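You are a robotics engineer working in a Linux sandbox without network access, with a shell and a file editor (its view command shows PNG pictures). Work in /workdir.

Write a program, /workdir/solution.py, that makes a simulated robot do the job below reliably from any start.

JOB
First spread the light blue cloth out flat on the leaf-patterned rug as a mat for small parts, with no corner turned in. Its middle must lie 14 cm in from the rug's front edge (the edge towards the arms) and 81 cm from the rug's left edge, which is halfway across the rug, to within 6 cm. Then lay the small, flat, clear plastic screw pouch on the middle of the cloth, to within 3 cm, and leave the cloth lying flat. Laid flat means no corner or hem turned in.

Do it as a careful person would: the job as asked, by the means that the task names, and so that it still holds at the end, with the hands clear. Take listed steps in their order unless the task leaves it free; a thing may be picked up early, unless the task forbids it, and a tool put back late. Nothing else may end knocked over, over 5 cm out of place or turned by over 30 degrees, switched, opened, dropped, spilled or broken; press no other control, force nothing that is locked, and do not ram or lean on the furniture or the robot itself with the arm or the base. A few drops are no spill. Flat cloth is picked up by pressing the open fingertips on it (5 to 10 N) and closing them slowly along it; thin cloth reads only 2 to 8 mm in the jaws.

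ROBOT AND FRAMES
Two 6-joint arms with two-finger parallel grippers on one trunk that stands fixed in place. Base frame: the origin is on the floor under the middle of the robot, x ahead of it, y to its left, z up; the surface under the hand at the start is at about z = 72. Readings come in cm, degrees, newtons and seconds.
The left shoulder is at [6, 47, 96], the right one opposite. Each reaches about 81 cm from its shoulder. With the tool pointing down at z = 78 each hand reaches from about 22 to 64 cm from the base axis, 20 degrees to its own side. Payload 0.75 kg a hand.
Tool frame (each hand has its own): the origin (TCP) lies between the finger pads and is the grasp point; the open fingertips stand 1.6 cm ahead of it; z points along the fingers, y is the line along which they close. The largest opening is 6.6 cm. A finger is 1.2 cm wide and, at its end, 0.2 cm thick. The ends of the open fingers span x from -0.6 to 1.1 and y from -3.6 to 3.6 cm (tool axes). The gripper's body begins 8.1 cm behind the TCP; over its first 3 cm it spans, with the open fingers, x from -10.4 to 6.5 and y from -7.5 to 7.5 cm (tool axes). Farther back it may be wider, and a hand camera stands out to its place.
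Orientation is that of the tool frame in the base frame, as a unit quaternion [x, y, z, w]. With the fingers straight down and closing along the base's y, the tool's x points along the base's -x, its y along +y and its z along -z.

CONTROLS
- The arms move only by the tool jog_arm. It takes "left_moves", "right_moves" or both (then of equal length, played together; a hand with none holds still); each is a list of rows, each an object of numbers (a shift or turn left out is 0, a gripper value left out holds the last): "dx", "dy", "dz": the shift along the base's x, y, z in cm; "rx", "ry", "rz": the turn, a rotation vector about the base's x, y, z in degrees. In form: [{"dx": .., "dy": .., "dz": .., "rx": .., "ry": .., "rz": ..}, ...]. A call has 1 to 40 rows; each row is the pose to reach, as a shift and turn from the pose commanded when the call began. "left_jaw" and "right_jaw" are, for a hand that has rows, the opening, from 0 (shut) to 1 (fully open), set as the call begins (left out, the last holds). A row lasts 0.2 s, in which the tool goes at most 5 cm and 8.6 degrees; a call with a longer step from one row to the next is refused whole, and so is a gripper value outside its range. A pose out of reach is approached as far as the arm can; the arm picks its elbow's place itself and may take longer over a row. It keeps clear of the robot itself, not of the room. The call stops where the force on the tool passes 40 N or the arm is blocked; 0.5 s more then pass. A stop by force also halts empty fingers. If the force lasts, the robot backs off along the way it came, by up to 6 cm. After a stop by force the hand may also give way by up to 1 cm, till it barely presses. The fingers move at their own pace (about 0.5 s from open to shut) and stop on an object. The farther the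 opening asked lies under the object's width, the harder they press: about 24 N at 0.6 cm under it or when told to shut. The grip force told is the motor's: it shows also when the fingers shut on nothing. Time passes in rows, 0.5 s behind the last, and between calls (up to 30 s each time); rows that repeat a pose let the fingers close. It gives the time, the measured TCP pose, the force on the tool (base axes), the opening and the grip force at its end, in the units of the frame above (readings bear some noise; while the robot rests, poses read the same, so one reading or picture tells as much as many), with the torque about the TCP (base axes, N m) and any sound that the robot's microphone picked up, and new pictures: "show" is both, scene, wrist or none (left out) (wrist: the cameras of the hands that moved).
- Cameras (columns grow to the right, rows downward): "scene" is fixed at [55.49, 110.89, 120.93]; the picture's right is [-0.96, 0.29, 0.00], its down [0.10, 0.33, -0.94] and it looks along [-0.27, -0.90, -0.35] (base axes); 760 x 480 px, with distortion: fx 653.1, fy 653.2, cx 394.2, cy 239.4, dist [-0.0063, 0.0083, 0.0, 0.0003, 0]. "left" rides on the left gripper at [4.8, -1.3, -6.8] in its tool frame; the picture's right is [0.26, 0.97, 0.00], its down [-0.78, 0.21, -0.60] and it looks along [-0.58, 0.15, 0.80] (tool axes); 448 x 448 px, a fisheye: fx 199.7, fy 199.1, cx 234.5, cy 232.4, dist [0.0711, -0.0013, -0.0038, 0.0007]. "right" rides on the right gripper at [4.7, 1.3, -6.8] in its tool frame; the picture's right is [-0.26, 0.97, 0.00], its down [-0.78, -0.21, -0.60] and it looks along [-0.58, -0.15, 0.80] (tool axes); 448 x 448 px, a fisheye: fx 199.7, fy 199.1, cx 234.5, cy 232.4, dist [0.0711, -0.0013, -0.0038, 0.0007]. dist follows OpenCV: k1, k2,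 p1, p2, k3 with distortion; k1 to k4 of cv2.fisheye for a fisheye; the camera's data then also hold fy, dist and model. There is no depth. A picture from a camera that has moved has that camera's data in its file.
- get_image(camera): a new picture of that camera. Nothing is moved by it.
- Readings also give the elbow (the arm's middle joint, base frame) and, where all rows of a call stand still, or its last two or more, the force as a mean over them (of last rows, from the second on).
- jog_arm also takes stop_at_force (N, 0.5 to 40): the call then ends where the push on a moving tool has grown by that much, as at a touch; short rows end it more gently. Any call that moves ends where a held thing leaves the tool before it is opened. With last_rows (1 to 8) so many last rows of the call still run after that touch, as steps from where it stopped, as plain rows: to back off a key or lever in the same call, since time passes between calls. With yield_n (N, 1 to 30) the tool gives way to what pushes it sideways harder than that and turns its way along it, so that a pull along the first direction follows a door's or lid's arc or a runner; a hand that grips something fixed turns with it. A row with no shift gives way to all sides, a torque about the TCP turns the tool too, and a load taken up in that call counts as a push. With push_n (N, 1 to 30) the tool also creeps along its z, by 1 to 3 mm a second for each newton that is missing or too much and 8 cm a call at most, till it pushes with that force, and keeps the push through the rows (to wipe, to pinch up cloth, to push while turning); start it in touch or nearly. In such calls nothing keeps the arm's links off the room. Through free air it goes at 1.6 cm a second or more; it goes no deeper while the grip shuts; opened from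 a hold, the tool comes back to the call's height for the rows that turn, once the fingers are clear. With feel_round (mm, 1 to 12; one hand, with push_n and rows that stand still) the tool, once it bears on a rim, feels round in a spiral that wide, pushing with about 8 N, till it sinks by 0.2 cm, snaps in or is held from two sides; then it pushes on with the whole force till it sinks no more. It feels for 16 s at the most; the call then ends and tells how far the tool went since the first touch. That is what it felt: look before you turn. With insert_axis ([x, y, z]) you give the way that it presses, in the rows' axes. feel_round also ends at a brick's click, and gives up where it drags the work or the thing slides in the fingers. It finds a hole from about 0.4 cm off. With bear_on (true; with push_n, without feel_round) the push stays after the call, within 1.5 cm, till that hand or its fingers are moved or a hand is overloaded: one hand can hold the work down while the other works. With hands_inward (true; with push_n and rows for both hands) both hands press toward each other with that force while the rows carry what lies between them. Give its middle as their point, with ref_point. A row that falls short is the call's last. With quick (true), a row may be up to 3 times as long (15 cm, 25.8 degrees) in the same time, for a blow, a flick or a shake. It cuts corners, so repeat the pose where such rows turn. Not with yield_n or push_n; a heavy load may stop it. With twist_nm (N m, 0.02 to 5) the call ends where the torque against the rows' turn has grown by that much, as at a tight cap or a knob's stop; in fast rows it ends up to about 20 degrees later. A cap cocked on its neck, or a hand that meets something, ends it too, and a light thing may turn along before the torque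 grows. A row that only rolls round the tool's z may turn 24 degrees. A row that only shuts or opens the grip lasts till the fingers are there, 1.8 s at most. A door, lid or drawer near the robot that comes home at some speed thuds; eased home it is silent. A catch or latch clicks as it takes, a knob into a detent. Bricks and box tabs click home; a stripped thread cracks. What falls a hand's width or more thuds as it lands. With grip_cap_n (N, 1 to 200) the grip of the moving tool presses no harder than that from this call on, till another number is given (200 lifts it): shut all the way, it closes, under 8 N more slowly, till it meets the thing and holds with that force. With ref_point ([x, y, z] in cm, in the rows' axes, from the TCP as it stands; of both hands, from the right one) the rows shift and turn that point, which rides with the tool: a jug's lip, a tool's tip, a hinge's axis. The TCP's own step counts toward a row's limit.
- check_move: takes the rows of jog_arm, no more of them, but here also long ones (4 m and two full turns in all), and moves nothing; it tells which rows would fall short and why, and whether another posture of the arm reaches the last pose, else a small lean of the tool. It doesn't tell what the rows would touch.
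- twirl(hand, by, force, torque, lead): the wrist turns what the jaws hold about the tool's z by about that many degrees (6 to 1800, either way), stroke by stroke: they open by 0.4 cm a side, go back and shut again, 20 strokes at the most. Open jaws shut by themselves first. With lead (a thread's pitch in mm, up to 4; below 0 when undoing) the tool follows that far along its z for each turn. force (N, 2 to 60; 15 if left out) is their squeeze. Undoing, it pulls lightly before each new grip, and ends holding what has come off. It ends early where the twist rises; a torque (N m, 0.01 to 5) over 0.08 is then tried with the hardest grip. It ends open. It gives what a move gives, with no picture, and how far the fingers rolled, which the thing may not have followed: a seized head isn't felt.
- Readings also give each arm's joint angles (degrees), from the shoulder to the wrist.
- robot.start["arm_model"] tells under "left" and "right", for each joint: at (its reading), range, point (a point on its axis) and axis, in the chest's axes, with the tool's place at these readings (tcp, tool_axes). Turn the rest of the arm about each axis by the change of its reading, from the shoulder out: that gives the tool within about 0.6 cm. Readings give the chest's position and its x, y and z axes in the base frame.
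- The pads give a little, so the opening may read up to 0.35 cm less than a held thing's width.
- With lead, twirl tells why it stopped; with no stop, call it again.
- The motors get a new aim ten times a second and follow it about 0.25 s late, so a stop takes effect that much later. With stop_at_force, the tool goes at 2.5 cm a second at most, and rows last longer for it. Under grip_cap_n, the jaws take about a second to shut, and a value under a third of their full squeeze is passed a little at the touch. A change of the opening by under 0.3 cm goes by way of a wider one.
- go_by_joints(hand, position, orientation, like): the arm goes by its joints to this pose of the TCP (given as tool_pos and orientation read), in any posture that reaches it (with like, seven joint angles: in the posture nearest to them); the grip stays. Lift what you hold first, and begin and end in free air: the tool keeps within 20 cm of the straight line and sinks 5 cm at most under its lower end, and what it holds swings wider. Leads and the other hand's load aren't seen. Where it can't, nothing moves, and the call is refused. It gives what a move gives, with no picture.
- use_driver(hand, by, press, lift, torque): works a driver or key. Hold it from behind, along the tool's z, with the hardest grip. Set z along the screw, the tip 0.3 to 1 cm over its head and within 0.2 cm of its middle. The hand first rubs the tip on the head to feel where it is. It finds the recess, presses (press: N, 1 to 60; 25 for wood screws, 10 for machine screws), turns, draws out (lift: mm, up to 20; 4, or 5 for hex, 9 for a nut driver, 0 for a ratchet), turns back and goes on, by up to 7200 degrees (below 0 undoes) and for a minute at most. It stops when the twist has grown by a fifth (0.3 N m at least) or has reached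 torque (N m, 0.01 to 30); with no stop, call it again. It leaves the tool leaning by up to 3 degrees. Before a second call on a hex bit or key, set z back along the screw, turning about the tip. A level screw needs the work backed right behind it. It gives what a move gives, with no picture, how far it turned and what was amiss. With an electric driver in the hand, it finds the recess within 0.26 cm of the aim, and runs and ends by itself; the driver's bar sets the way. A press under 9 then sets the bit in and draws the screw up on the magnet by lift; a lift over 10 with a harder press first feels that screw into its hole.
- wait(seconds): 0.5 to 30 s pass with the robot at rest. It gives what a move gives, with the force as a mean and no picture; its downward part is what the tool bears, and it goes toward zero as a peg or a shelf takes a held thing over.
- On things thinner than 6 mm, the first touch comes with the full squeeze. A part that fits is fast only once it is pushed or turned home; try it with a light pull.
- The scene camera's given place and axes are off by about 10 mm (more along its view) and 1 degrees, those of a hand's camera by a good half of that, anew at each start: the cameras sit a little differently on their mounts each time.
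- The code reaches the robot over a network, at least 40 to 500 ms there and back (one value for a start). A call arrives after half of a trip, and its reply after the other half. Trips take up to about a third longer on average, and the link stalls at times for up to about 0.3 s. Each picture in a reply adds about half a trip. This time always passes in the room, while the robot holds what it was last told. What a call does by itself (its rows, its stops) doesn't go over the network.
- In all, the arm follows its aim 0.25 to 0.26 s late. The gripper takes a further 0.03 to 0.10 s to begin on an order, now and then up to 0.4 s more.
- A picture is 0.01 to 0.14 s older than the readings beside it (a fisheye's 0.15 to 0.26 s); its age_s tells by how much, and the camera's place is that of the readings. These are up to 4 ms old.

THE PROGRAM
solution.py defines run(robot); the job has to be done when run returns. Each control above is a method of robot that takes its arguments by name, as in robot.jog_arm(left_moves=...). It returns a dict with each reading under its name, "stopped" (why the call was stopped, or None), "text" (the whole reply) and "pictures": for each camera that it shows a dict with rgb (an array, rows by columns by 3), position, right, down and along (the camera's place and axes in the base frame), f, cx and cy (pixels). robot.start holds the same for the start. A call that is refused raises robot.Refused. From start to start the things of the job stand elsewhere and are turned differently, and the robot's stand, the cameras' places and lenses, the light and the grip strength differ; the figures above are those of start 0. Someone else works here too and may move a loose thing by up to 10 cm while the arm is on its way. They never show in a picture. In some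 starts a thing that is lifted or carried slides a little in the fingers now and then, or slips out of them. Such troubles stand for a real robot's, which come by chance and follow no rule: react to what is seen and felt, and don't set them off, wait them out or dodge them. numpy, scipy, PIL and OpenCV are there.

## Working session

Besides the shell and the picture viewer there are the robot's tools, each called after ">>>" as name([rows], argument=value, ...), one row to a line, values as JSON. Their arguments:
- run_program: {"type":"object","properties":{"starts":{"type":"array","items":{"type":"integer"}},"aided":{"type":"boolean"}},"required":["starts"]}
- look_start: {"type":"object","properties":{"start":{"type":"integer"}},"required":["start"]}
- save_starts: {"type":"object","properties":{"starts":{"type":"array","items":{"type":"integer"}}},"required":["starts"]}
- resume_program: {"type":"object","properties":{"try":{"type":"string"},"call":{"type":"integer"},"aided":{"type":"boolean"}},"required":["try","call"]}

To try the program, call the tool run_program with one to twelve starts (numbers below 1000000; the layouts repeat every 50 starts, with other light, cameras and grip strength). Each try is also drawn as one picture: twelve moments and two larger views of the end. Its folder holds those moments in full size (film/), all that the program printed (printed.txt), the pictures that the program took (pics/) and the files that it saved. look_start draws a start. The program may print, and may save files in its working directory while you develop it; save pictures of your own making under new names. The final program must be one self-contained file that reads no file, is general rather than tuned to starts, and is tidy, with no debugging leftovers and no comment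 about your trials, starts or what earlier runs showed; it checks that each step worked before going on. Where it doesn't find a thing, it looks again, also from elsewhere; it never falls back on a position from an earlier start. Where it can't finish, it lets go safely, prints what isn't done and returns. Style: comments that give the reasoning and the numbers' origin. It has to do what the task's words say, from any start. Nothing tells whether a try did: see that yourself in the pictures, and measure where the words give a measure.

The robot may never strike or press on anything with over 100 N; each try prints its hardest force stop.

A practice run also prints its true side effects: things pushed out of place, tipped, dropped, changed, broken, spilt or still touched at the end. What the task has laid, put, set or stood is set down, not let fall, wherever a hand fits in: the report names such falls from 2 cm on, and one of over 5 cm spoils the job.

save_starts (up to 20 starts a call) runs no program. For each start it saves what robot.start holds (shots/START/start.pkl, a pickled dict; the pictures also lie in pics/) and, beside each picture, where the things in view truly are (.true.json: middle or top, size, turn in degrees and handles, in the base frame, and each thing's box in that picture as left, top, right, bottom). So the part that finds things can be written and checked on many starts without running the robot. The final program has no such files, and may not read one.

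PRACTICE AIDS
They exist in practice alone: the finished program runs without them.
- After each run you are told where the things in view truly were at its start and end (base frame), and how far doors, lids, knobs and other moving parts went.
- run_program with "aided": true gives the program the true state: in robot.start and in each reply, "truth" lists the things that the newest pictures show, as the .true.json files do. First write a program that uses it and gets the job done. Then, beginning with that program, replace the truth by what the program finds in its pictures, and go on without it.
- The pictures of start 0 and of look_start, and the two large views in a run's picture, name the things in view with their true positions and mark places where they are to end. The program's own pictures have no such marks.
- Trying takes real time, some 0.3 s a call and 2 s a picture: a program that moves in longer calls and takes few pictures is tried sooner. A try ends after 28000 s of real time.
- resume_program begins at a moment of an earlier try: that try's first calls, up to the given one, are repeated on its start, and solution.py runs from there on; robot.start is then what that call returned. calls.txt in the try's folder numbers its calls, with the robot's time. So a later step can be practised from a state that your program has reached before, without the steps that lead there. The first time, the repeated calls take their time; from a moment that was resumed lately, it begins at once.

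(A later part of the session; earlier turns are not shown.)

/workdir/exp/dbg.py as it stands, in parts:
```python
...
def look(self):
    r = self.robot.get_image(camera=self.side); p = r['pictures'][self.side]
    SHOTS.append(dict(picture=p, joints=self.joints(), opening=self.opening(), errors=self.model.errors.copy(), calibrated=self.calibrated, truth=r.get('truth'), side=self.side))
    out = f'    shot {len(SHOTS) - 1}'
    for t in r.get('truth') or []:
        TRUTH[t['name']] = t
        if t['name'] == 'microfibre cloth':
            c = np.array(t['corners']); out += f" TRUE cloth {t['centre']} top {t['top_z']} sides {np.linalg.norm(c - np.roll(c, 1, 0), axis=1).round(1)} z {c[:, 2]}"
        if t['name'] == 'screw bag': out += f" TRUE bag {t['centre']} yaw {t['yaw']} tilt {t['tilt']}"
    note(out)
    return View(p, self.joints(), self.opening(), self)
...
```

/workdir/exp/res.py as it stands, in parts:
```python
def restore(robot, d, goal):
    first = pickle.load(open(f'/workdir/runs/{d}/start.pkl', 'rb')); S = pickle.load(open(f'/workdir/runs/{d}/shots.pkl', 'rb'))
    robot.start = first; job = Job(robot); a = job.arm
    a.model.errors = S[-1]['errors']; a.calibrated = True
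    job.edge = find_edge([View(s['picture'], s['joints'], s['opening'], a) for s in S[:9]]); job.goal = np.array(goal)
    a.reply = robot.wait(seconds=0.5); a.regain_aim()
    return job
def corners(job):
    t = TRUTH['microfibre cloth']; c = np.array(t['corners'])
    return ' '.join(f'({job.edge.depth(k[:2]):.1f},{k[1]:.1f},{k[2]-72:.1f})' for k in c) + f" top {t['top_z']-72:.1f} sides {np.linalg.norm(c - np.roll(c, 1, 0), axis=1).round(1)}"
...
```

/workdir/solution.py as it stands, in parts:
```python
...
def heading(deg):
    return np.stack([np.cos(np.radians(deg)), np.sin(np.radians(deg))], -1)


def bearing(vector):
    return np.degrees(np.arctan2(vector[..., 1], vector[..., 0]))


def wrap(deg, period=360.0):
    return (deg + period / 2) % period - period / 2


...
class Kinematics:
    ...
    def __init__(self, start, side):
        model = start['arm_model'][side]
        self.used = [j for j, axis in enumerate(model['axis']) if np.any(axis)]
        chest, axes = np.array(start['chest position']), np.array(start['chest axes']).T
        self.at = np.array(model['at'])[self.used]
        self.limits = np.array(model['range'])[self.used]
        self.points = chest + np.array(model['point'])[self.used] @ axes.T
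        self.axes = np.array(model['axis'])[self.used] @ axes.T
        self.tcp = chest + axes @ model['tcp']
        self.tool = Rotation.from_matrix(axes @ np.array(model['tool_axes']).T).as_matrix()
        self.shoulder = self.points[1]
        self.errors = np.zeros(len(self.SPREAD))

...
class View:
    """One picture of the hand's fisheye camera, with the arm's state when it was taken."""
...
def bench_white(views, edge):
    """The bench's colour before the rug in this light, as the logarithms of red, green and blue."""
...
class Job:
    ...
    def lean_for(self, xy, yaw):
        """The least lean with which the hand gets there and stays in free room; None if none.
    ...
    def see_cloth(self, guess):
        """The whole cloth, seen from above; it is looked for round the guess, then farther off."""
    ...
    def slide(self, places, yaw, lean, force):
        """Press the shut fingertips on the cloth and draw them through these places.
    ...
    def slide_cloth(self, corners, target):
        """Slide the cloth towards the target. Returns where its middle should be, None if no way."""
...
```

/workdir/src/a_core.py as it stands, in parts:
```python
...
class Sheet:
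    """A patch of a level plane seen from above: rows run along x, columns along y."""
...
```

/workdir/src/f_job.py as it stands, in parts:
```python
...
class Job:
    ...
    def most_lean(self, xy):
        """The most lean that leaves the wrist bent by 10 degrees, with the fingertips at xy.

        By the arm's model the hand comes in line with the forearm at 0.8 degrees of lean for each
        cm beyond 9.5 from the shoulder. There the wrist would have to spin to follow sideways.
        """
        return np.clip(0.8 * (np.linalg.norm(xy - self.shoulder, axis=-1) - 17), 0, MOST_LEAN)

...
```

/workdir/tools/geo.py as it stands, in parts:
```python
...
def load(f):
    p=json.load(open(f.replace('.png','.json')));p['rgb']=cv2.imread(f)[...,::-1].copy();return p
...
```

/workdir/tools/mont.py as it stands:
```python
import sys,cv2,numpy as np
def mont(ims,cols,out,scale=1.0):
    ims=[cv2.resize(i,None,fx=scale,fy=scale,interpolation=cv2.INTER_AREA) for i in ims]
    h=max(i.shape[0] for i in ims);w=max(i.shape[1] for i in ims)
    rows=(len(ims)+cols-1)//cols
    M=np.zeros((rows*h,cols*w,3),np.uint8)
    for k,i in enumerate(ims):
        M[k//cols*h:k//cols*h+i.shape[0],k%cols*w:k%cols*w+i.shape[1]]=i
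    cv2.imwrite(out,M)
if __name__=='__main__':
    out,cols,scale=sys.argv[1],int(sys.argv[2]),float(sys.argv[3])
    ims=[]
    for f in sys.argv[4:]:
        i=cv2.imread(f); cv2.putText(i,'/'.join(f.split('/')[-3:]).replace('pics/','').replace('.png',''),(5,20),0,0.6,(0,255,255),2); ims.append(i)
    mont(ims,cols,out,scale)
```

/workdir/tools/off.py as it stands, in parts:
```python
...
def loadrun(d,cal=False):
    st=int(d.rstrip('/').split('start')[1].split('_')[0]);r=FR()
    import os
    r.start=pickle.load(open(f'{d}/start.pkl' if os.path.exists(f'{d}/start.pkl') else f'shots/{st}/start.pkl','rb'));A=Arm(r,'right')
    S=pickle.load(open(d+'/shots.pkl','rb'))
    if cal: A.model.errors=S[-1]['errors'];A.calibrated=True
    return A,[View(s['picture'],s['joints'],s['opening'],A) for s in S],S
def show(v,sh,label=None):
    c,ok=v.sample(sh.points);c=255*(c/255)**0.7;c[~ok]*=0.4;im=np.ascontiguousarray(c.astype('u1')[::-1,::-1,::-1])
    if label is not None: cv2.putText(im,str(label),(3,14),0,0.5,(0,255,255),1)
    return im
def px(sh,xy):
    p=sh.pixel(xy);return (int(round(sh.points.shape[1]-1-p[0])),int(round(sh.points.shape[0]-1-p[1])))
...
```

View /workdir/runs/022_start11/film.png

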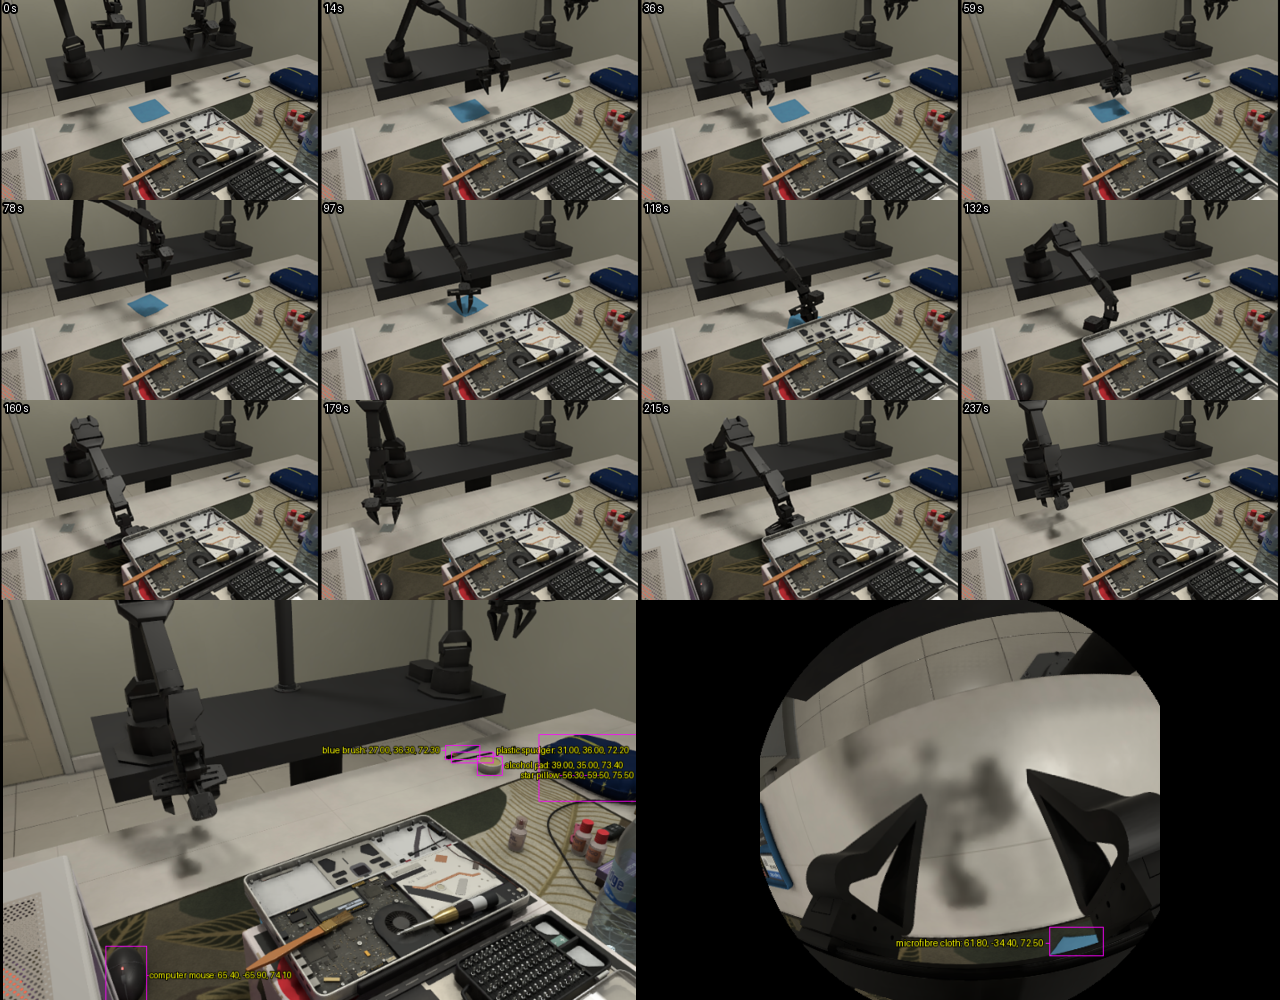

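```bash
cd /workdir && cat tools/off.py | head -60; cat > tools/ends.py <<'E'
import sys,glob,pickle,cv2,numpy as np
ims=[]
for d in sorted(sum([glob.glob(f'runs/{a}*') for a in sys.argv[1:]],[])):
    fs=sorted(glob.glob(d+'/pics/*right.png'))
    im=cv2.imread(fs[-1]); im=cv2.resize(im[60:300,100:340],(400,400),interpolation=cv2.INTER_CUBIC)
    im=np.clip(im*1.4,0,255).astype(np.uint8)
    cv2.putText(im,d[5:],(5,20),0,0.6,(0,255,255),2); ims.append(im)
while len(ims)%4: ims.append(ims[0]*0)
cv2.imwrite('/tmp/ends.png',np.vstack([np.hstack(ims[i:i+4]) for i in range(0,len(ims),4)]))
E
python3 tools/ends.py 022; ls runs/022_start11/pics | tail -4
```

```text
import sys,pickle,json,glob,time;sys.path.insert(0,'tools')
from mont import mont
for f in sorted(glob.glob('src/*.py')): exec(open(f).read())
np.set_printoptions(suppress=True,precision=2,linewidth=180)
class FR: pass
def loadrun(d,cal=False):
    st=int(d.rstrip('/').split('start')[1].split('_')[0]);r=FR()
    import os
    r.start=pickle.load(open(f'{d}/start.pkl' if os.path.exists(f'{d}/start.pkl') else f'shots/{st}/start.pkl','rb'));A=Arm(r,'right')
    S=pickle.load(open(d+'/shots.pkl','rb'))
    if cal: A.model.errors=S[-1]['errors'];A.calibrated=True
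    return A,[View(s['picture'],s['joints'],s['opening'],A) for s in S],S
def show(v,sh,label=None):
    c,ok=v.sample(sh.points);c=255*(c/255)**0.7;c[~ok]*=0.4;im=np.ascontiguousarray(c.astype('u1')[::-1,::-1,::-1])
    if label is not None: cv2.putText(im,str(label),(3,14),0,0.5,(0,255,255),1)
    return im
def px(sh,xy):
    p=sh.pixel(xy);return (int(round(sh.points.shape[1]-1-p[0])),int(round(sh.points.shape[0]-1-p[1])))
def tr(S,name):
    for s in S:
        for t in s['truth'] or []:
            if t['name']==name:return t
144_right.json
144_right.png
147_right.json
147_right.png
```

View /tmp/ends.png

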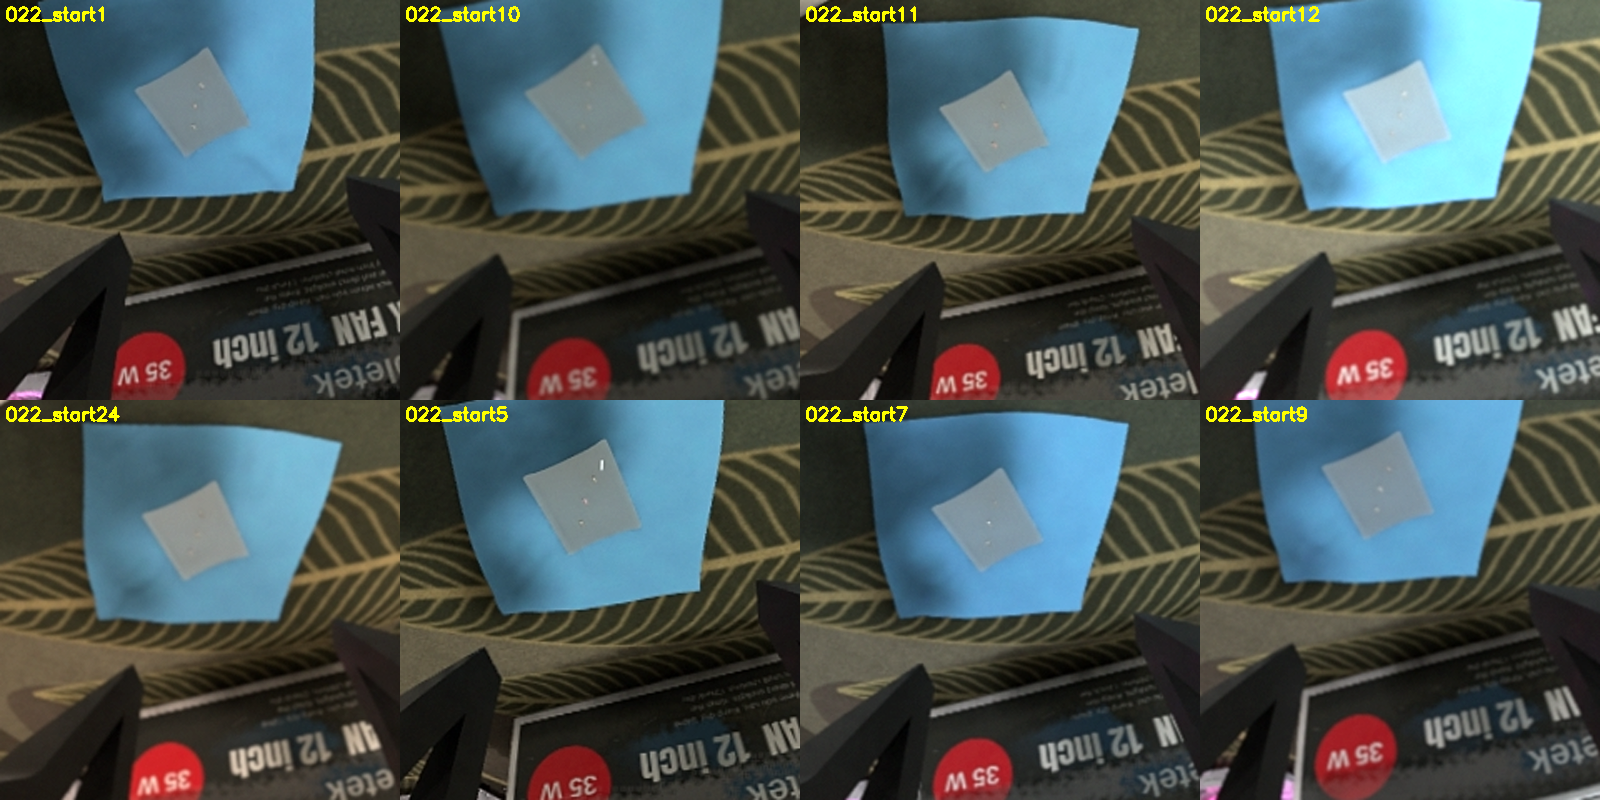

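```bash
cd /workdir && sed -i 's/axis=-1) - 17), 0, MOST_LEAN)/axis=-1) - 19), 0, MOST_LEAN)/; s/leaves the wrist bent by 10 degrees/leaves the wrist bent by 12 degrees/' src/f_job.py && python3 tools/sum.py 014 015 016 017 018 019 | cut -c1-260; ls runs | tail -60 | tr '\n' ' '; ls exp
```

```text
014_start23 t324 F23 cal 2 27 0.12 | cloth [-0.4 -1.2] top 73.4 min 14.0 | bag 35.4 z72.2 | ([14.44) ([14.73) ([14.56) ([14.1) ([14.18) ([13.14) ([13.55) ([13.3) ([14.3) | 
014_start30 t347 F29 cal 2 19 0.11 | cloth [ 1.  -0.3] top 73.5 min 13.9 | bag 37.5 z72.2 | ([14.42) ([14.58) ([14.58) ([14.65) ([14.4) ([14.07) ([14.41) ([13.98) ([14.33) | 
015_start12 t204 F24 cal  | cloth [-25.1  12.1] top 73.1 min 14.5 | bag 23.7 z72.2 | ([14.12) ([14.33) ([14.55) ([14.5) | 
016_start1 t198 F38 cal 2 24 0.12 | cloth [-2.6  0.9] top 72.9 min 14.6 | bag 0.4 z72.8 | (0.3) D (0.1) p (0.1) o G4.76 STOP o (0.1) o | Done
016_start12 t213 F24 cal 2 18 0.12 | cloth [-1.7 -0.3] top 72.9 min 14.5 | bag 0.1 z72.8 | (0.4) D (0.2) p (0.2) o o G4.77 o (0.4) o | Done
016_start13 t220 F29 cal 2 24 0.13 | cloth [-2.7 -0.9] top 72.9 min 14.5 | bag 0.3 z72.8 | (0.3) D (0.3) p (0.3) o G4.73 o (0.2) o | Done
016_start4 t186 F36 cal 2 23 0.12 | cloth [-1.5  0.1] top 72.9 min 14.6 | bag 0.4 z72.8 | (0.4) D (0.2) p (0.2) o G4.72 o (0.2) o | Done
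016_start6 t173 F26 cal 2 22 0.12 | cloth [-1.4 -0.8] top 73.6 min 14.2 | bag 0.5 z72.8 | (0.5) D (0.1) p! (0.1) o G4.71 o (0.2) o | Done
016_start7 t174 F24 cal 2 27 0.13 | cloth [-1.1 -0.2] top 73.0 min 14.5 | bag 0.4 z72.8 | (0.5) D (0.3) p! (0.3) o G4.74 o (0.4) o | Done
017_start0 t185 F27 cal 2 22 0.12 | cloth [-1.1 -0.2] top 72.9 min 14.6 | bag 0.7 z72.8 | (0.5) D (0.2) p (0.2) o G4.73 o (0.2) o | Done
017_start1 t369 F32 cal 2 25 0.14 | cloth [-7.1 -3.1] top 73.4 min 12.4 | bag 38.7 z72.2 | (0.2) D (3.7) p (3.7) S (2.3) S (2.3) S (2.4) D LOST (2.9) D (2.6) p (2.0) S | Not done: the cloth is not spread in its place and the pouch not laid on it (the cloth was
017_start10 t234 F22 cal 2 19 0.15 | cloth [-0.9 -0.1] top 73.5 min 14.3 | bag 0.4 z72.8 | (0.4) D (3.8) p (3.8) S (0.8) S (0.5) o G4.74 o (0.5) o | solution.py:1198: RuntimeWarning: invalid value encountered in arccos
017_start14 t211 F24 cal 2 24 0.12 | cloth [-1.8 -0.8] top 73.0 min 14.4 | bag 0.2 z72.8 | (0.5) D (0.3) p (0.2) o G4.76 o (0.2) o | Done
017_start15 t210 F24 cal 2 22 0.11 | cloth [-2.1  0.6] top 72.9 min 14.6 | bag 0.3 z72.8 | (0.2) D (0.2) p (0.2) o G4.75 o (0.3) o | Done
017_start16 t191 F24 cal 2 15 0.12 | cloth [-1.7  0.1] top 73.4 min 14.2 | bag 0.7 z72.8 | (0.5) D (0.3) p (0.2) o o G4.75 o (0.6) o | Done
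017_start21 t193 F27 cal 2 23 0.14 | cloth [-1.4 -1.2] top 73.0 min 14.5 | bag 0.5 z72.8 | (0.5) D (0.4) p (0.2) o G4.73 o (0.4) o | Done
017_start32 t198 F26 cal 2 18 0.13 | cloth [-2.4  0.6] top 72.8 min 14.5 | bag 0.4 z72.8 | (0.4) D (0.6) p (0.2) o G4.74 o (0.3) o | Done
017_start8 t222 F27 cal 2 13 0.14 | cloth [-1.9  0.7] top 72.9 min 14.6 | bag 0.5 z72.8 | (0.5) D (0.1) p (0.2) o G4.76 SLIP o G4.76 o (0.2) o | Done
017_start9 t125 F22 cal 2 21 0.11 | cloth [-2.5  0.5] top 73.0 min 14.4 | bag 27.6 z72.2 | (0.4) D | Not done: the cloth is not spread in its place and the pouch not laid on it (the cloth was not found).
018_start1 t118 F28 cal 2 24 0.12 | cloth [-3.2  0.9] top 73.2 min 14.2 | bag 44.2 z72.2 | (0.3) D (0.3) | Not done: the cloth is not spread in its place and the pouch not laid on it (x).
018_start10 t109 F21 cal 2 19 0.14 | cloth [-2.5  0.2] top 73.1 min 14.4 | bag 38.5 z72.2 | (0.5) D (0.3) | solution.py:1202: RuntimeWarning: invalid value encountered in arccos
018_start11 t126 F22 cal 2 20 0.14 | cloth [-3.   1.7] top 73.1 min 14.4 | bag 37.8 z72.2 | (0.3) D (0.3) | Not done: the cloth is not spread in its place and the pouch not laid on it (x).
018_start17 t112 F23 cal 2 28 0.10 | cloth [-2.8  1.4] top 73.8 min 10.1 | bag 44.1 z72.2 | (0.4) D (4.7) | Not done: the cloth is not spread in its place and the pouch not laid on it (x).
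018_start18 t120 F24 cal 2 24 0.12 | cloth [-3.  -1.2] top 74.0 min 9.8 | bag 32.2 z72.2 | (0.5) D (4.9) | Not done: the cloth is not spread in its place and the pouch not laid on it (x).
018_start2 t127 F25 cal 2 24 0.19 | cloth [-2.6 -0.6] top 73.5 min 14.5 | bag 31.4 z72.2 | (0.4) D (0.2) | Not done: the cloth is not spread in its place and the pouch not laid on it (x).
018_start20 t140 F23 cal 2 19 0.13 | cloth [-2.2  1.1] top 74.0 min 8.1 | bag 35.0 z72.2 | (0.6) D (6.7) | Not done: the cloth is not spread in its place and the pouch not laid on it (x).
018_start22 t108 F22 cal 2 23 0.13 | cloth [-2.7 -0.9] top 74.0 min 9.3 | bag 24.3 z72.2 | (0.4) D (5.3) | Not done: the cloth is not spread in its place and the pouch not laid on it (x).
018_start24 t107 F22 cal 2 20 0.14 | cloth [-2.4  2.1] top 73.7 min 4.6 | bag 32.2 z72.2 | (0.5) D (10.2) | Not done: the cloth is not spread in its place and the pouch not laid on it (x).
018_start25 t128 F25 cal 2 23 0.11 | cloth [-2.1  0.1] top 73.7 min 9.6 | bag 23.3 z72.2 | (0.6) D (5.1) | Not done: the cloth is not spread in its place and the pouch not laid on it (x).
018_start32 t120 F28 cal 2 16 0.12 | cloth [-2.2  0.1] top 73.1 min 14.1 | bag 32.2 z72.2 | (0.4) D (0.6) | Not done: the cloth is not spread in its place and the pouch not laid on it (x).
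018_start5 t107 F20 cal 2 23 0.12 | cloth [-2.9 -0.9] top 73.9 min 9.2 | bag 36.3 z72.2 | (0.4) D (5.4) | Not done: the cloth is not spread in its place and the pouch not laid on it (x).
019_start1 t118 F29 cal 2 24 0.13 | cloth [-3.2  0.8] top 73.2 min 14.2 | bag 44.1 z72.2 | (0.3) D (0.4) | Not done: the cloth is not spread in its place and the pouch not laid on it (x).
019_start10 t108 F21 cal 2 20 0.13 | cloth [-2.7 -0.7] top 73.1 min 14.3 | bag 37.8 z72.2 | (0.5) D (0.5) | Not done: the cloth is not spread in its place and the pouch not laid on it (x).
019_start17 t110 F23 cal 2 27 0.12 | cloth [-2.6  1.4] top 73.6 min 14.3 | bag 44.2 z72.2 | (0.4) D (0.5) | Not done: the cloth is not spread in its place and the pouch not laid on it (x).
019_start18 t120 F25 cal 2 23 0.12 | cloth [-2.4  0.7] top 73.7 min 10.9 | bag 34.1 z72.2 | (0.5) D (3.5) | Not done: the cloth is not spread in its place and the pouch not laid on it (x).
019_start20 t146 F24 cal 2 22 0.14 | cloth [-2.7 -1.2] top 73.1 min 14.3 | bag 33.0 z72.2 | (0.5) D (0.1) | Not done: the cloth is not spread in its place and the pouch not laid on it (x).
019_start22 t108 F24 cal 2 23 0.12 | cloth [-2.5 -0.1] top 73.2 min 14.3 | bag 24.6 z72.2 | (0.4) D (0.3) | Not done: the cloth is not spread in its place and the pouch not laid on it (x).
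019_start24 t108 F21 cal 2 21 0.12 | cloth [-3.   1.1] top 73.1 min 14.3 | bag 31.3 z72.2 | (0.5) D (0.4) | Not done: the cloth is not spread in its place and the pouch not laid on it (x).
019_start25 t126 F24 cal 2 22 0.11 | cloth [-2.5 -1.4] top 73.0 min 14.4 | bag 22.4 z72.2 | (0.6) D (0.3) | Not done: the cloth is not spread in its place and the pouch not laid on it (x).
019_start27 t113 F20 cal 2 17 0.16 | cloth [-2.5  0.6] top 73.2 min 14.3 | bag 30.5 z72.2 | (0.5) D (0.4) | Not done: the cloth is not spread in its place and the pouch not laid on it (x).
019_start28 t129 F22 cal 2 25 0.13 | cloth [-2.5  1.3] top 73.1 min 14.4 | bag 20.2 z72.2 | (0.5) D (0.2) | Not done: the cloth is not spread in its place and the pouch not laid on it (x).
019_start32 t119 F26 cal 2 19 0.13 | cloth [-3.2  0.8] top 73.2 min 14.3 | bag 31.8 z72.2 | (0.4) D (0.4) | Not done: the cloth is not spread in its place and the pouch not laid on it (x).
019_start5 t112 F22 cal 2 23 0.12 | cloth [-3.1  0.1] top 73.2 min 14.2 | bag 36.4 z72.2 | (0.4) D (0.3) | Not done: the cloth is not spread in its place and the pouch not laid on it (x).
016_start6 016_start7 017_start0 017_start1 017_start10 017_start14 017_start15 017_start16 017_start21 017_start32 017_start8 017_start9 018_start1 018_start10 018_start11 018_start17 018_start18 018_start2 018_start20 018_start22 018_start24 018_start25 018_start32 018_start5 019_start1 019_start10 019_start17 019_start18 019_start20 019_start22 019_start24 019_start25 019_start27 019_start28 019_start32 019_start5 020_start1 020_start13 020_start16 020_start17 020_start18 020_start22 020_start24 020_start3 021_start0 021_start1 021_start12 021_start13 021_start24 021_start26 021_start3 021_start32 022_start1 022_start10 022_start11 022_start12 022_start24 022_start5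 022_start7 022_start9 base.py
dbg.py
e1.py
e10.py
e11.py
e2.py
e3.py
e4.py
e5.py
e6.py
e7.py
e8.py
e9.py
res.py
survey.py
v.py
```

```bash
cd /workdir && cat > tools/t38.py <<'E'
exec(open('tools/off.py').read())
import re
ims=[]
for d in sys.argv[1:]:
    A,V,S=loadrun('runs/'+d,True); L=open(f'runs/{d}/log.txt').read().split('\n')
    for i,l in enumerate(L):
        if l.startswith('SEEN'):
            k=int(L[i-1].split()[1]); m=np.array(l.split('[')[1].split(']')[0].split(),float)
            t=[t for t in S[k]['truth'] or [] if t['name']=='microfibre cloth']
            sh=Sheet(m-13,m+13,72.6,0.1); im=show(V[k],sh,f"{d[4:]} #{k} {l.split(']')[1].split()[:2]}")
            if t:
                off=m-np.array(t[0]['centre'][:2])
                for c in t[0]['corners']:
                    cv2.circle(im,px(sh,np.array(c[:2])+off),3,(0,0,255),1); cv2.putText(im,f'{c[2]-72.4:.1f}',px(sh,np.array(c[:2])+off),0,0.4,(0,255,255),1)
            ims.append(im[:258,:258])
while len(ims)%6: ims.append(ims[0]*0)
cv2.imwrite('/tmp/m.png',np.vstack([np.hstack(ims[i:i+6]) for i in range(0,len(ims),6)]))
E
python3 tools/t38.py 017_start1 017_start10 019_start18 018_start17 018_start18; grep -n "^pull\|^SEEN" runs/017_start1/log.txt | cut -c1-200; tail -5 runs/019_start18/calls.txt | cut -c1-200
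```

```text
25:SEEN [ 42.75 -19.78] 223 0.2 [0.76 0.78 1.1  0.22]
26:pull True [ 50.11 -26.84] 3.0 30 [ 72.17 -35.7 ] [-43.8  -35.96] [-33.8  -25.96] 38.0
70:SEEN [ 65.25 -31.41] 187 3.7 [0.84 0.5  2.73 0.29]
85:SEEN [ 65.87 -31.64] 188 3.7 [0.95 0.19 2.93 0.28]
86:pull False [ 61.61 -39.82] 0.1 9 [ 58.56 -45.67] [-117.53 -117.53] [8.37 8.37] 9.5
101:SEEN [ 62.46 -37.87] 200 2.3 [0.94 0.3  1.41 0.44]
102:pull False [ 58.59 -46.64] 0.1 9 [ 55.92 -52.68] [-113.8 -113.8] [1.95 1.95] 0.0
116:SEEN [ 59.49 -44.87] 196 2.3 [0.68 0.28 1.48 0.31]
117:pull False [ 55.93 -53.78] 0.1 9 [ 53.48 -59.91] [-111.77 -111.77] [-5.98 -5.98] 0.0
130:SEEN [ 56.69 -51.66] 193 2.4 [0.98 0.32 1.25 0.29]
131:pull True [ 58.96 -42.68] 0.4 25 [ 70.96 -25.5 ] [75.8  55.22] [65.8  45.22] 38.0
157:SEEN [ 56.9  -51.03] 186 2.9 [0.88 0.33 1.65 0.37]
158:pull True [ 58.99 -42.19] 0.4 24 [ 70.84 -25.6 ] [76.73 55.6 ] [66.73 45.6 ] 38.0
198:SEEN [ 66.09 -30.94] 191 2.6 [0.72 0.34 1.82 0.39]
213:SEEN [ 66.65 -30.81] 196 2.0 [0.84 0.4  1.42 0.29]
214:pull False [ 59.37 -36.99] 0.1 9 [ 54.33 -41.26] [-139.71 -139.71] [11.41 11.41] 4.75
59 111.8 s get_image
60 113.5 s jog_arm
61 116.7 s jog_arm
62 118.3 s jog_arm
63 120.1 s jog_arm
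```

View /tmp/m.png

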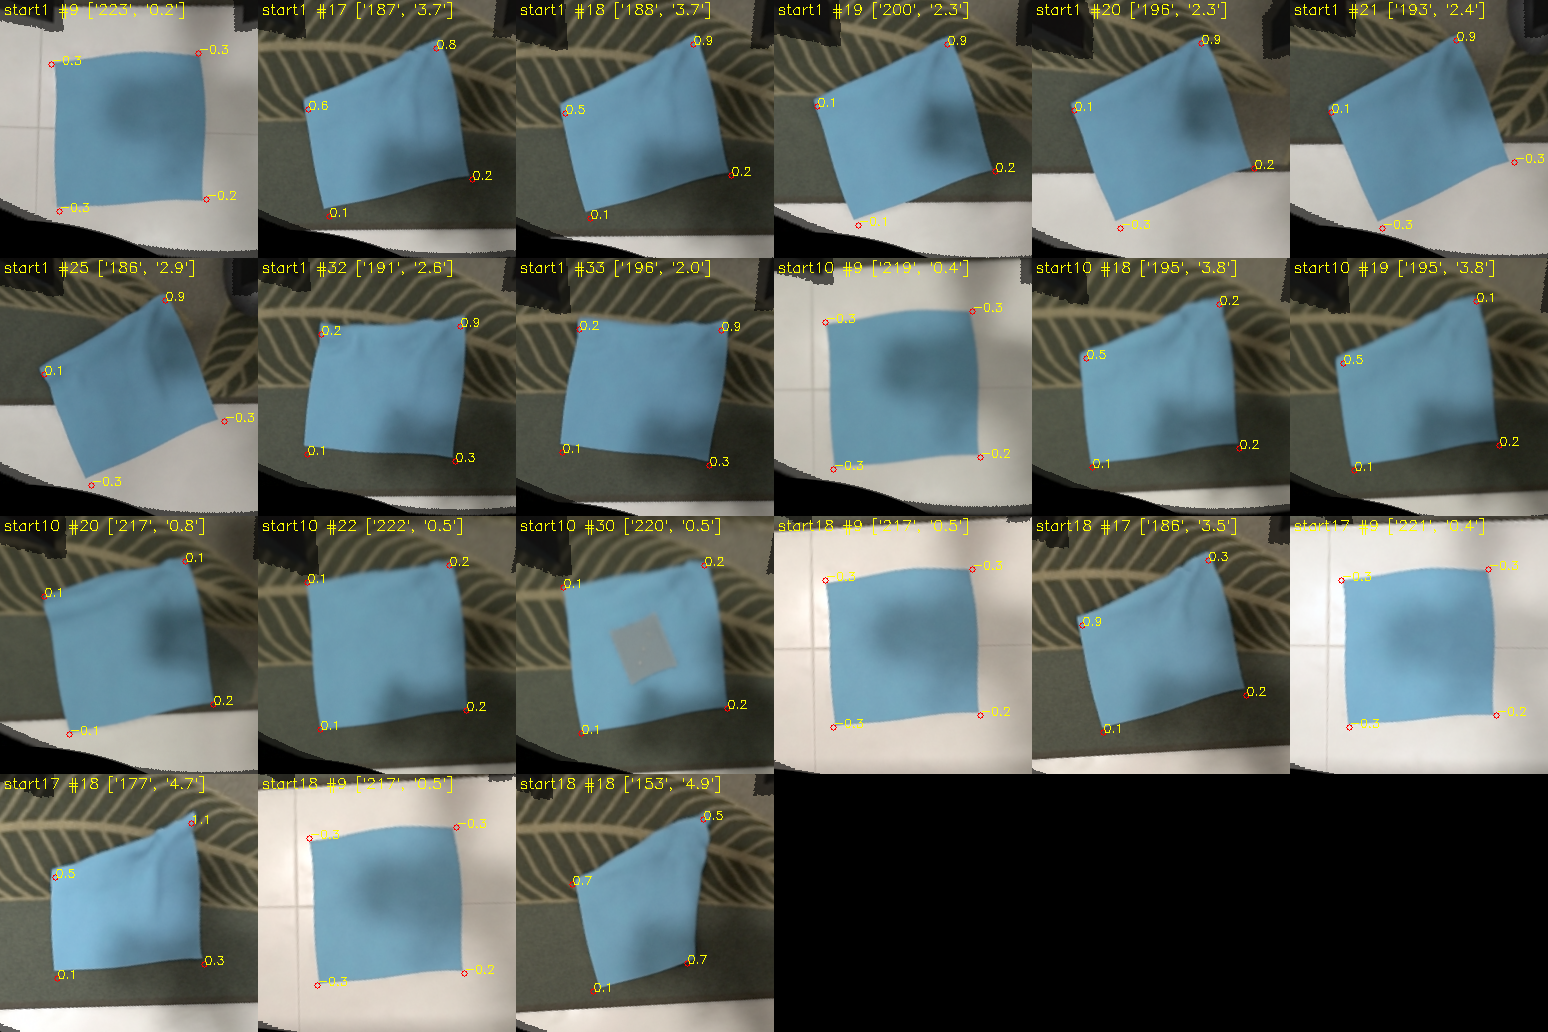

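```bash
cd /workdir && for d in 017_start1 017_start10 019_start18 018_start17 018_start18 018_start5; do echo $d; grep -n get_image runs/$d/calls.txt | sed -n '18,19p'; grep '^goal' runs/$d/log.txt; done; cat exp/e11.py | head -40
```

```text
017_start1
58:58 108.8 s get_image
71:71 130.7 s get_image
goal [ 69.11 -31.23]
017_start10
54:54 91.4 s get_image
59:59 99.5 s get_image
goal [ 63.75 -29.16]
019_start18
59:59 111.8 s get_image
goal [ 63.44 -28.84]
018_start17
56:56 95.6 s get_image
61:61 104.2 s get_image
goal [ 64.93 -35.11]
018_start18
55:55 103.9 s get_image
59:59 111.6 s get_image
goal [ 63.46 -29.03]
018_start5
56:56 93.0 s get_image
60:60 99.9 s get_image
goal [ 63.11 -39.5 ]
def stroke(job, towards, way, length, force=3, inset=1.8, push=True, fine=2.0):
    a = job.arm; cloth = job.cloth
    c = cloth.corners[np.argmax(cloth.corners @ heading(towards))]; b = bearing(c - cloth.middle); p = c - inset * heading(b)
    way = b if way is None else way; q = p + length * heading(way); yaw = bearing(p - job.shoulder)
    lean = job.lean_for(q, yaw, job.lean_for(p, yaw) or 0); lean = MOST_LEAN if lean is None else lean; axes = attitude(yaw, lean)
    a.follow([(np.r_[p, 80], axes), (np.r_[p, 75.5], axes)], step=2, rest=2, jaw=0); a.centre(p, 0.25)
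    a.nudge((73.3 - a.lowest()) * UP); a.press(force, 72.6)
    n = math.ceil(length / fine)
    for k in range(n):
        a.nudge(np.r_[length / n * heading(way), 0], step=0.4, **(dict(push_n=force) if push else {}))
        if push: a.aim = (np.r_[a.aim[0][:2], a.read_pose()[0][2]], a.aim[1])
        a.look(); note('C', k, corners(job))
    job.back_off(); job.see_cloth(job.goal); note('C end', corners(job))
def _run(robot):
    job = restore(robot, '010_start12', [64.31, -39.77]); job.see_cloth(job.goal); note('C before', corners(job))
    stroke(job, -135, -135, 8, push=False)
    stroke(job, 45, 45, 8, push=True)
    stroke(job, -45, None, 2, push=False)
```

```bash
cd /workdir && grep -n get_image runs/017_start1/calls.txt | sed -n '18,22p'; for d in 018_start17 018_start18 018_start5 017_start10; do grep get_image runs/$d/calls.txt | tail -n +19 | head -2; done
cat > exp/e12.py <<'E'
import glob, re
CASES = ['017_start1', '017_start10', '019_start18', '018_start17', '018_start18', '018_start5', '018_start22', '018_start20', '018_start25']
def find_case(robot):
    for d in CASES:
        s = pickle.load(open(f'/workdir/runs/{d}/start.pkl', 'rb'))
        if abs(s['pictures']['right']['f'] - robot.get_image(camera='right')['pictures']['right']['f']) < 1e-6 and d in WANT: 
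            g = re.search(r'goal \[(.*?)\]', open(f'/workdir/runs/{d}/log.txt').read())[1]
            return d, np.array(g.split(), float)
def begin(robot):
    d, g = find_case(robot); job = restore(robot, d, g)
    S = pickle.load(open(f'/workdir/runs/{d}/shots.pkl', 'rb'))
    job.white = bench_white([View(s['picture'], s['joints'], s['opening'], job.arm) for s in S[:9]], job.edge)
    return job
def state(job, tag):
    c = job.see_cloth(job.goal if job.cloth is None else job.cloth.middle); print(tag, corners(job), f'seen {c.shortfall:.1f} area {c.area:.0f}')
def geometry(job):
    c = job.cloth; w = int(np.argmax(c.bare)); P = c.corners
    n = min(((w + 1) % 4, (w - 1) % 4), key=lambda k: np.linalg.norm(P[k] - P[w]))
    return P[w], P[n], P[w - 2]
def stroke(job, start, way, length, force=8):
    places = start + np.outer(np.linspace(0, length, int(length) + 1), heading(way)); yaw = bearing(start - job.shoulder)
    lean = max(l for l in (job.lean_for(p, yaw) for p in places[[0, -1]]) if l is not None)
    job.slide(places, yaw, lean, force)
def opA(job):
    w, n, o = geometry(job); b = bearing(o - job.cloth.middle); stroke(job, o - 1.4 * heading(b), b, 6)
def opB(job):
    w, n, o = geometry(job); b = bearing(n - job.cloth.middle); stroke(job, n - 1.4 * heading(b), b + np.clip(wrap(bearing(n - w) - b), -40, 40), 5)
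def opD(job, force=3, inset=1.0):
    w, n, o = geometry(job); b = bearing(w - job.cloth.middle); stroke(job, w - inset * heading(b), bearing(n - w), 3, force)
def opE(job, force=4, inset=0.8):
    w, n, o = geometry(job); b = bearing(w - job.cloth.middle); stroke(job, w - inset * heading(b), b, 4, force)
def opR(job):
    job.slide_cloth(job.cloth.corners, job.goal - 2 * job.edge.inward)
def _run(robot):
    job = begin(robot); state(job, 'begin')
    for op in OPS:
        globals()['op' + op](job); state(job, op)
        if job.cloth.shortfall < 0.7: break
E
echo "WANT=['017_start1','017_start10','019_start18']; OPS='BRBR'" > exp/v.py
cat src/*.py exp/dbg.py exp/res.py exp/e12.py exp/v.py > solution.py
```

```text
58:58 108.8 s get_image
71:71 130.7 s get_image
85:85 156.9 s get_image
98:98 182.4 s get_image
110:110 207.3 s get_image
61 104.2 s get_image
59 111.6 s get_image
60 99.9 s get_image
59 99.5 s get_image
73 120.6 s get_image
```

>>> resume_program(try="017_start1", call=58, aided=true)

```text
start 1: the program ran to its end; ended at 149 s after 24 calls; force stops 0; side effects: none; picture: runs/023_start1/film.png
truly, at the start (base frame, cm): microfibre cloth middle [42.2, -18.2, 72.1]; rug front top [66.0, -17.0, 72.4], turned -90.0 degrees; screw bag middle [29.5, -55.0, 72.2], turned 67.0 degrees; computer mouse middle [70.4, -60.9, 74.1], turned -94.0 degrees
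truly, at the end (base frame, cm): microfibre cloth middle [68.7, -32.5, 72.5]; rug front top [66.0, -17.0, 72.4], turned -90.0 degrees; screw bag middle [29.5, -55.0, 72.2], turned 67.0 degrees; blue brush middle [32.0, 41.3, 72.3], turned -82.0 degrees; plastic spudger middle [36.0, 41.0, 72.2], turned -94.0 degrees; alcohol pad middle [44.0, 40.0, 73.4], turned -90.0 degrees; computer mouse middle [70.4, -60.9, 74.1], turned -94.0 degrees
truly, parts that move: laptop lid turns from 0 (shut) to 130 (open) degrees: -0 at the start, -0 to -0 on the way, -0 at the end; fan rotor turns from 0 (shut) to 360 (open) degrees: -0 at the start, -0 to -0 on the way, -0 at the end; near controller right stick turns from -22 (shut) to 22 (open) degrees: -0 at the start, -0 to -0 on the way, -0 at the end
begin (19.2,-34.4,1.2) (15.0,-20.6,0.5) (0.9,-24.8,0.5) (5.6,-38.8,0.6) top 1.2 sides [14.3 14.4 14.7 14.8] seen 0.2 area 224
B (21.9,-38.7,0.8) (19.5,-24.2,0.5) (4.9,-26.2,0.5) (7.4,-40.7,0.6) top 0.8 sides [14.6 14.7 14.7 14.7] seen 0.1 area 225
```

>>> resume_program(try="019_start18", call=59, aided=true)

```text
start 18: the program ran to its end; ended at 223 s after 62 calls; force stops 2, the hardest at 40 N; side effects: none; picture: runs/024_start18/film.png
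truly, at the start (base frame, cm): microfibre cloth middle [37.2, -18.2, 72.1]; rug front top [61.0, -17.0, 72.4], turned -90.0 degrees; screw bag middle [44.9, -59.5, 72.2], turned 75.0 degrees; dropper cap middle [69.3, 18.8, 78.9], turned 0.0 degrees; oil bottle middle [69.3, 18.8, 75.5], turned 0.0 degrees; alcohol pad middle [39.0, 40.0, 73.4], turned -90.0 degrees
truly, at the end (base frame, cm): microfibre cloth middle [65.7, -27.0, 72.6]; rug front top [61.0, -17.0, 72.4], turned -90.0 degrees; screw bag middle [44.9, -59.5, 72.2], turned 75.0 degrees; alcohol pad middle [39.0, 40.0, 73.4], turned -90.0 degrees; plastic spudger middle [31.0, 41.0, 72.2], turned -94.0 degrees; blue brush middle [27.0, 41.3, 72.3], turned -82.0 degrees; computer mouse middle [65.4, -60.9, 74.1], turned -94.0 degrees
truly, parts that move: laptop lid turns from 0 (shut) to 130 (open) degrees: -0 at the start, -0 to -0 on the way, -0 at the end; fan rotor turns from 0 (shut) to 360 (open) degrees: -0 at the start, -0 to -0 on the way, 0 at the end; near controller left stick turns from -22 (shut) to 22 (open) degrees: -0 at the start, -0 to -0 on the way, -0 at the end
begin (14.7,-34.3,0.7) (8.2,-21.7,1.4) (-2.5,-23.8,0.5) (1.1,-38.1,0.6) top 1.7 sides [14.1 14.2 10.9 14.7] seen 3.9 area 198
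B (10.8,-35.3,0.8) (5.7,-22.0,1.5) (-6.5,-24.0,0.4) (-3.3,-38.4,0.6) top 2.1 sides [14.4 14.3 12.4 14.8] seen 2.8 area 202
R (22.4,-32.4,0.6) (17.5,-18.9,1.3) (5.8,-20.3,0.5) (8.3,-34.9,0.6) top 1.7 sides [14.3 14.4 11.8 14.8] seen 2.9 area 204
B (18.9,-32.8,0.7) (15.1,-18.9,1.3) (1.9,-20.8,0.5) (4.6,-35.3,0.6) top 1.8 sides [14.5 14.4 13.4 14.7] seen 1.5 area 220
R (18.9,-32.8,0.7) (15.1,-18.9,1.3) (1.9,-20.8,0.5) (4.6,-35.3,0.6) top 1.8 sides [14.5 14.4 13.4 14.7] seen 1.5 area 217
```

```bash
cd /workdir && grep -n "stop\|^pull\|^SEEN" runs/024_start18/log.txt | cut -c1-250; grep -B6 -A3 -m1 "stopped" runs/024_start18/log.txt | cut -c1-250; python3 tools/t38.py 024_start18
```

```text
3:SEEN [ 62.82 -35.1 ] 198 3.9 [0.76 0.62 3.77 0.31]
20:SEEN [ 58.62 -35.55] 202 2.8 [0.62 0.62 2.56 0.33]
21:pull False [ 62.15 -27.15] 1.3 13 [ 73.28 -26.88] [67.2  28.86] [14.46 14.46] [38.0, 38.0, 31.930302359533087, 21.317278856940494, 11.892945730871391]
32:    t=171 n=31 tips=[ 73.74 -25.73  72.84] low=72.49 lean=39 roll=0.2 yaw=15 lag=[0. 0. 0.] F=[19.6  6.7 -2.3] w=0.01 j=2/28  stopped in row 31 (right hand): the force on the tool passed its limit at 40 N (the readings are from after the stop); th
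36:    t=178 n=7 tips=[ 73.92 -25.62  74.07] low=73.72 lean=39 roll=0.5 yaw=14 lag=[0. 0. 0.] F=[-18.8  -6.5   5.3] w=0.01 j=2/28  stopped in row 2 (right hand): the force on the tool passed its limit at 40 N (the readings are from after the stop); t
41:SEEN [ 70.76 -31.84] 204 2.9 [1.25 0.31 2.97 0.35]
60:SEEN [ 67.56 -32.38] 220 1.5 [0.87 0.48 1.79 0.3 ]
63:SEEN [ 67.42 -32.26] 217 1.5 [0.92 0.43 1.77 0.22]
    t=158 n=3 tips=[ 61.57 -28.49  73.56] low=73.28 lean=30 roll=-0.1 yaw=14 lag=[-0.61 -0.35 -0.82] F=[-15.2  -5.6   6.3] w=0.01 j=-2/17  
    t=159 n=2 tips=[ 61.57 -28.48  73.15] low=72.87 lean=30 roll=0.0 yaw=14 lag=[-0.6  -0.35 -0.83] F=[-13.7  -5.3   7. ] w=0.01 j=-3/16  
    t=160 n=2 tips=[ 61.56 -28.47  72.86] low=72.58 lean=30 roll=0.0 yaw=15 lag=[-0.61 -0.36 -0.72] F=[-13.2  -6.6   7.1] w=0.01 j=-3/16  
    t=161 n=2 tips=[ 61.65 -28.4   72.79] low=72.51 lean=31 roll=0.0 yaw=14 lag=[-0.52 -0.3  -0.39] F=[-17.3  -6.8   9.9] w=0.01 j=-3/16  
    t=162 n=2 tips=[ 61.89 -28.3   72.78] low=72.50 lean=31 roll=0.1 yaw=15 lag=[-0.29 -0.22  0.  ] F=[-17.5  -7.   13. ] w=0.01 j=-3/15  
    t=163 n=2 tips=[ 62.09 -28.19  72.79] low=72.50 lean=31 roll=0.2 yaw=15 lag=[-0.1  -0.13  0.4 ] F=[-18.   -7.7  14.9] w=0.01 j=-3/15  
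    t=171 n=31 tips=[ 73.74 -25.73  72.84] low=72.49 lean=39 roll=0.2 yaw=15 lag=[0. 0. 0.] F=[19.6  6.7 -2.3] w=0.01 j=2/28  stopped in row 31 (right hand): the force on the tool passed its limit at 40 N (the readings are from after the stop); the c
    t=173 n=8 tips=[ 73.65 -25.72  72.85] low=72.51 lean=38 roll=0.4 yaw=14 lag=[-0.93 -0.25 -3.11] F=[ -5.6  -0.3 -10.5] w=0.01 j=2/28  
    t=175 n=5 tips=[ 73.61 -25.66  72.96] low=72.62 lean=38 roll=0.6 yaw=14 lag=[-1.42 -0.32 -4.9 ] F=[ -9.7  -2.7 -14.1] w=0.01 j=2/29  
    t=177 n=5 tips=[ 73.74 -25.61  73.27] low=72.93 lean=38 roll=0.6 yaw=14 lag=[-1.67 -0.38 -6.37] F=[ 25.8   9.1 -18. ] w=0.01 j=2/29  
```

```bash
cd /workdir && python3 - <<'E'
import pickle
for d in ['017_start1','019_start18','018_start17','018_start18']:
    s=pickle.load(open(f'runs/{d}/start.pkl','rb')); p=s['pictures']['right']; print(d,p['f'],p['cx'],p['cy'],s['chest position'])
s=open('exp/e12.py').read()
i=s.index('def find_case'); j=s.index('def begin')
s=s[:i]+'''def find_case(robot):
    for d in WANT:
        for l in open(f'/workdir/runs/{d}/calls.txt'):
            if 'get_image' in l and abs(float(l.split()[1]) - robot.start['time']) < 0.6 and int(l.split()[0]) == WANT[d]:
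                g = re.search(r'goal \\[(.*?)\\]', open(f'/workdir/runs/{d}/log.txt').read())[1]; print('case', d)
                return d, np.array(g.split(), float)
'''+s[j:]
open('exp/e12.py','w').write(s)
E
echo "WANT={'019_start18':59,'018_start17':61,'017_start10':54}; OPS='BRBR'" > exp/v.py
cat src/*.py exp/dbg.py exp/res.py exp/e12.py exp/v.py > solution.py; head -3 runs/024_start18/calls.txt; head -3 runs/024_start18/log.txt | cut -c1-100
```

```text
017_start1 199.7 234.5 232.4 [-0.01, -0.0, 95.99]
019_start18 199.7 234.5 232.4 [0.0, 0.01, 96.0]
018_start17 199.7 234.5 232.4 [-0.01, -0.0, 96.0]
018_start18 199.7 234.5 232.4 [0.0, 0.01, 96.0]
1 3.6 s jog_arm
2 5.8 s jog_arm
3 6.0 s get_image
    t=116 n=5 tips=[ 63.64 -29.77  91.48] low=91.30 lean=20 roll=-0.5 yaw=0 lag=[-0.27 -0.01 -0.92] 
    shot 0 TRUE cloth [61.2, -29.6, 72.6] top 73.7 sides [14.1 14.2 10.9 14.7] z [72.7 73.4 72.5 72.
SEEN [ 62.82 -35.1 ] 198 3.9 [0.76 0.62 3.77 0.31]
```

>>> resume_program(try="019_start18", call=59, aided=true)

```text
start 18: the program ran to its end; ended at 110 s after 0 calls; force stops 0; side effects: none; picture: runs/025_start18/film.png
truly, at the start (base frame, cm): microfibre cloth middle [37.2, -18.2, 72.1]; rug front top [61.0, -17.0, 72.4], turned -90.0 degrees; screw bag middle [44.9, -59.5, 72.2], turned 75.0 degrees; dropper cap middle [69.3, 18.8, 78.9], turned 0.0 degrees; oil bottle middle [69.3, 18.8, 75.5], turned 0.0 degrees; alcohol pad middle [39.0, 40.0, 73.4], turned -90.0 degrees
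truly, at the end (base frame, cm): microfibre cloth middle [61.2, -29.6, 72.6]; rug front top [61.0, -17.0, 72.4], turned -90.0 degrees; screw bag middle [44.9, -59.5, 72.2], turned 75.0 degrees; laptop lid middle [84.3, -26.4, 89.9], turned to -0.0 degrees (shut 0.0, open 130.0); memory module middle [84.4, -33.6, 91.6], turned -88.0 degrees; laptop middle [84.7, -26.4, 91.3], turned -88.0 degrees; dust brush middle [88.1, -40.6, 92.3], turned 100.0 degrees; fan rotor middle [90.9, -28.3, 91.6], turned to -0.0 degrees (shut 0.0, open 360.0); alcohol pad middle [39.0, 40.0, 73.4], turned -90.0 degrees; cooling fan middle [91.4, -28.2, 91.6], turned -88.0 degrees; plastic spudger middle [31.0, 41.0, 72.2], turned -94.0 degrees; blue brush middle [27.0, 41.3, 72.3], turned -82.0 degrees; precision screwdriver middle [93.3, -21.8, 92.7], turned 56.0 degrees; computer mouse middle [65.4, -60.9, 74.1], turned -94.0 degrees; fan carton middle [99.0, -25.7, 81.0], turned -87.0 degrees; game controller middle [85.9, 0.3, 74.1], turned -100.0 degrees
truly, parts that move: laptop lid turns from 0 (shut) to 130 (open) degrees: -0 at the start, -0 to -0 on the way, -0 at the end; fan rotor turns from 0 (shut) to 360 (open) degrees: -0 at the start, -0 to -0 on the way, -0 at the end
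CRASH 258, in run
    try: _run(robot)
         ~~~~^^^^^^^
  File "solution.py", line 1334, in _run
    job = begin(robot); state(job, 'begin')
  File "solution.py", line 1309, in begin
    d, g = find_case(robot); job = restore(robot, d, g)
    ^^^^
TypeError: cannot unpack non-iterable NoneType object
```

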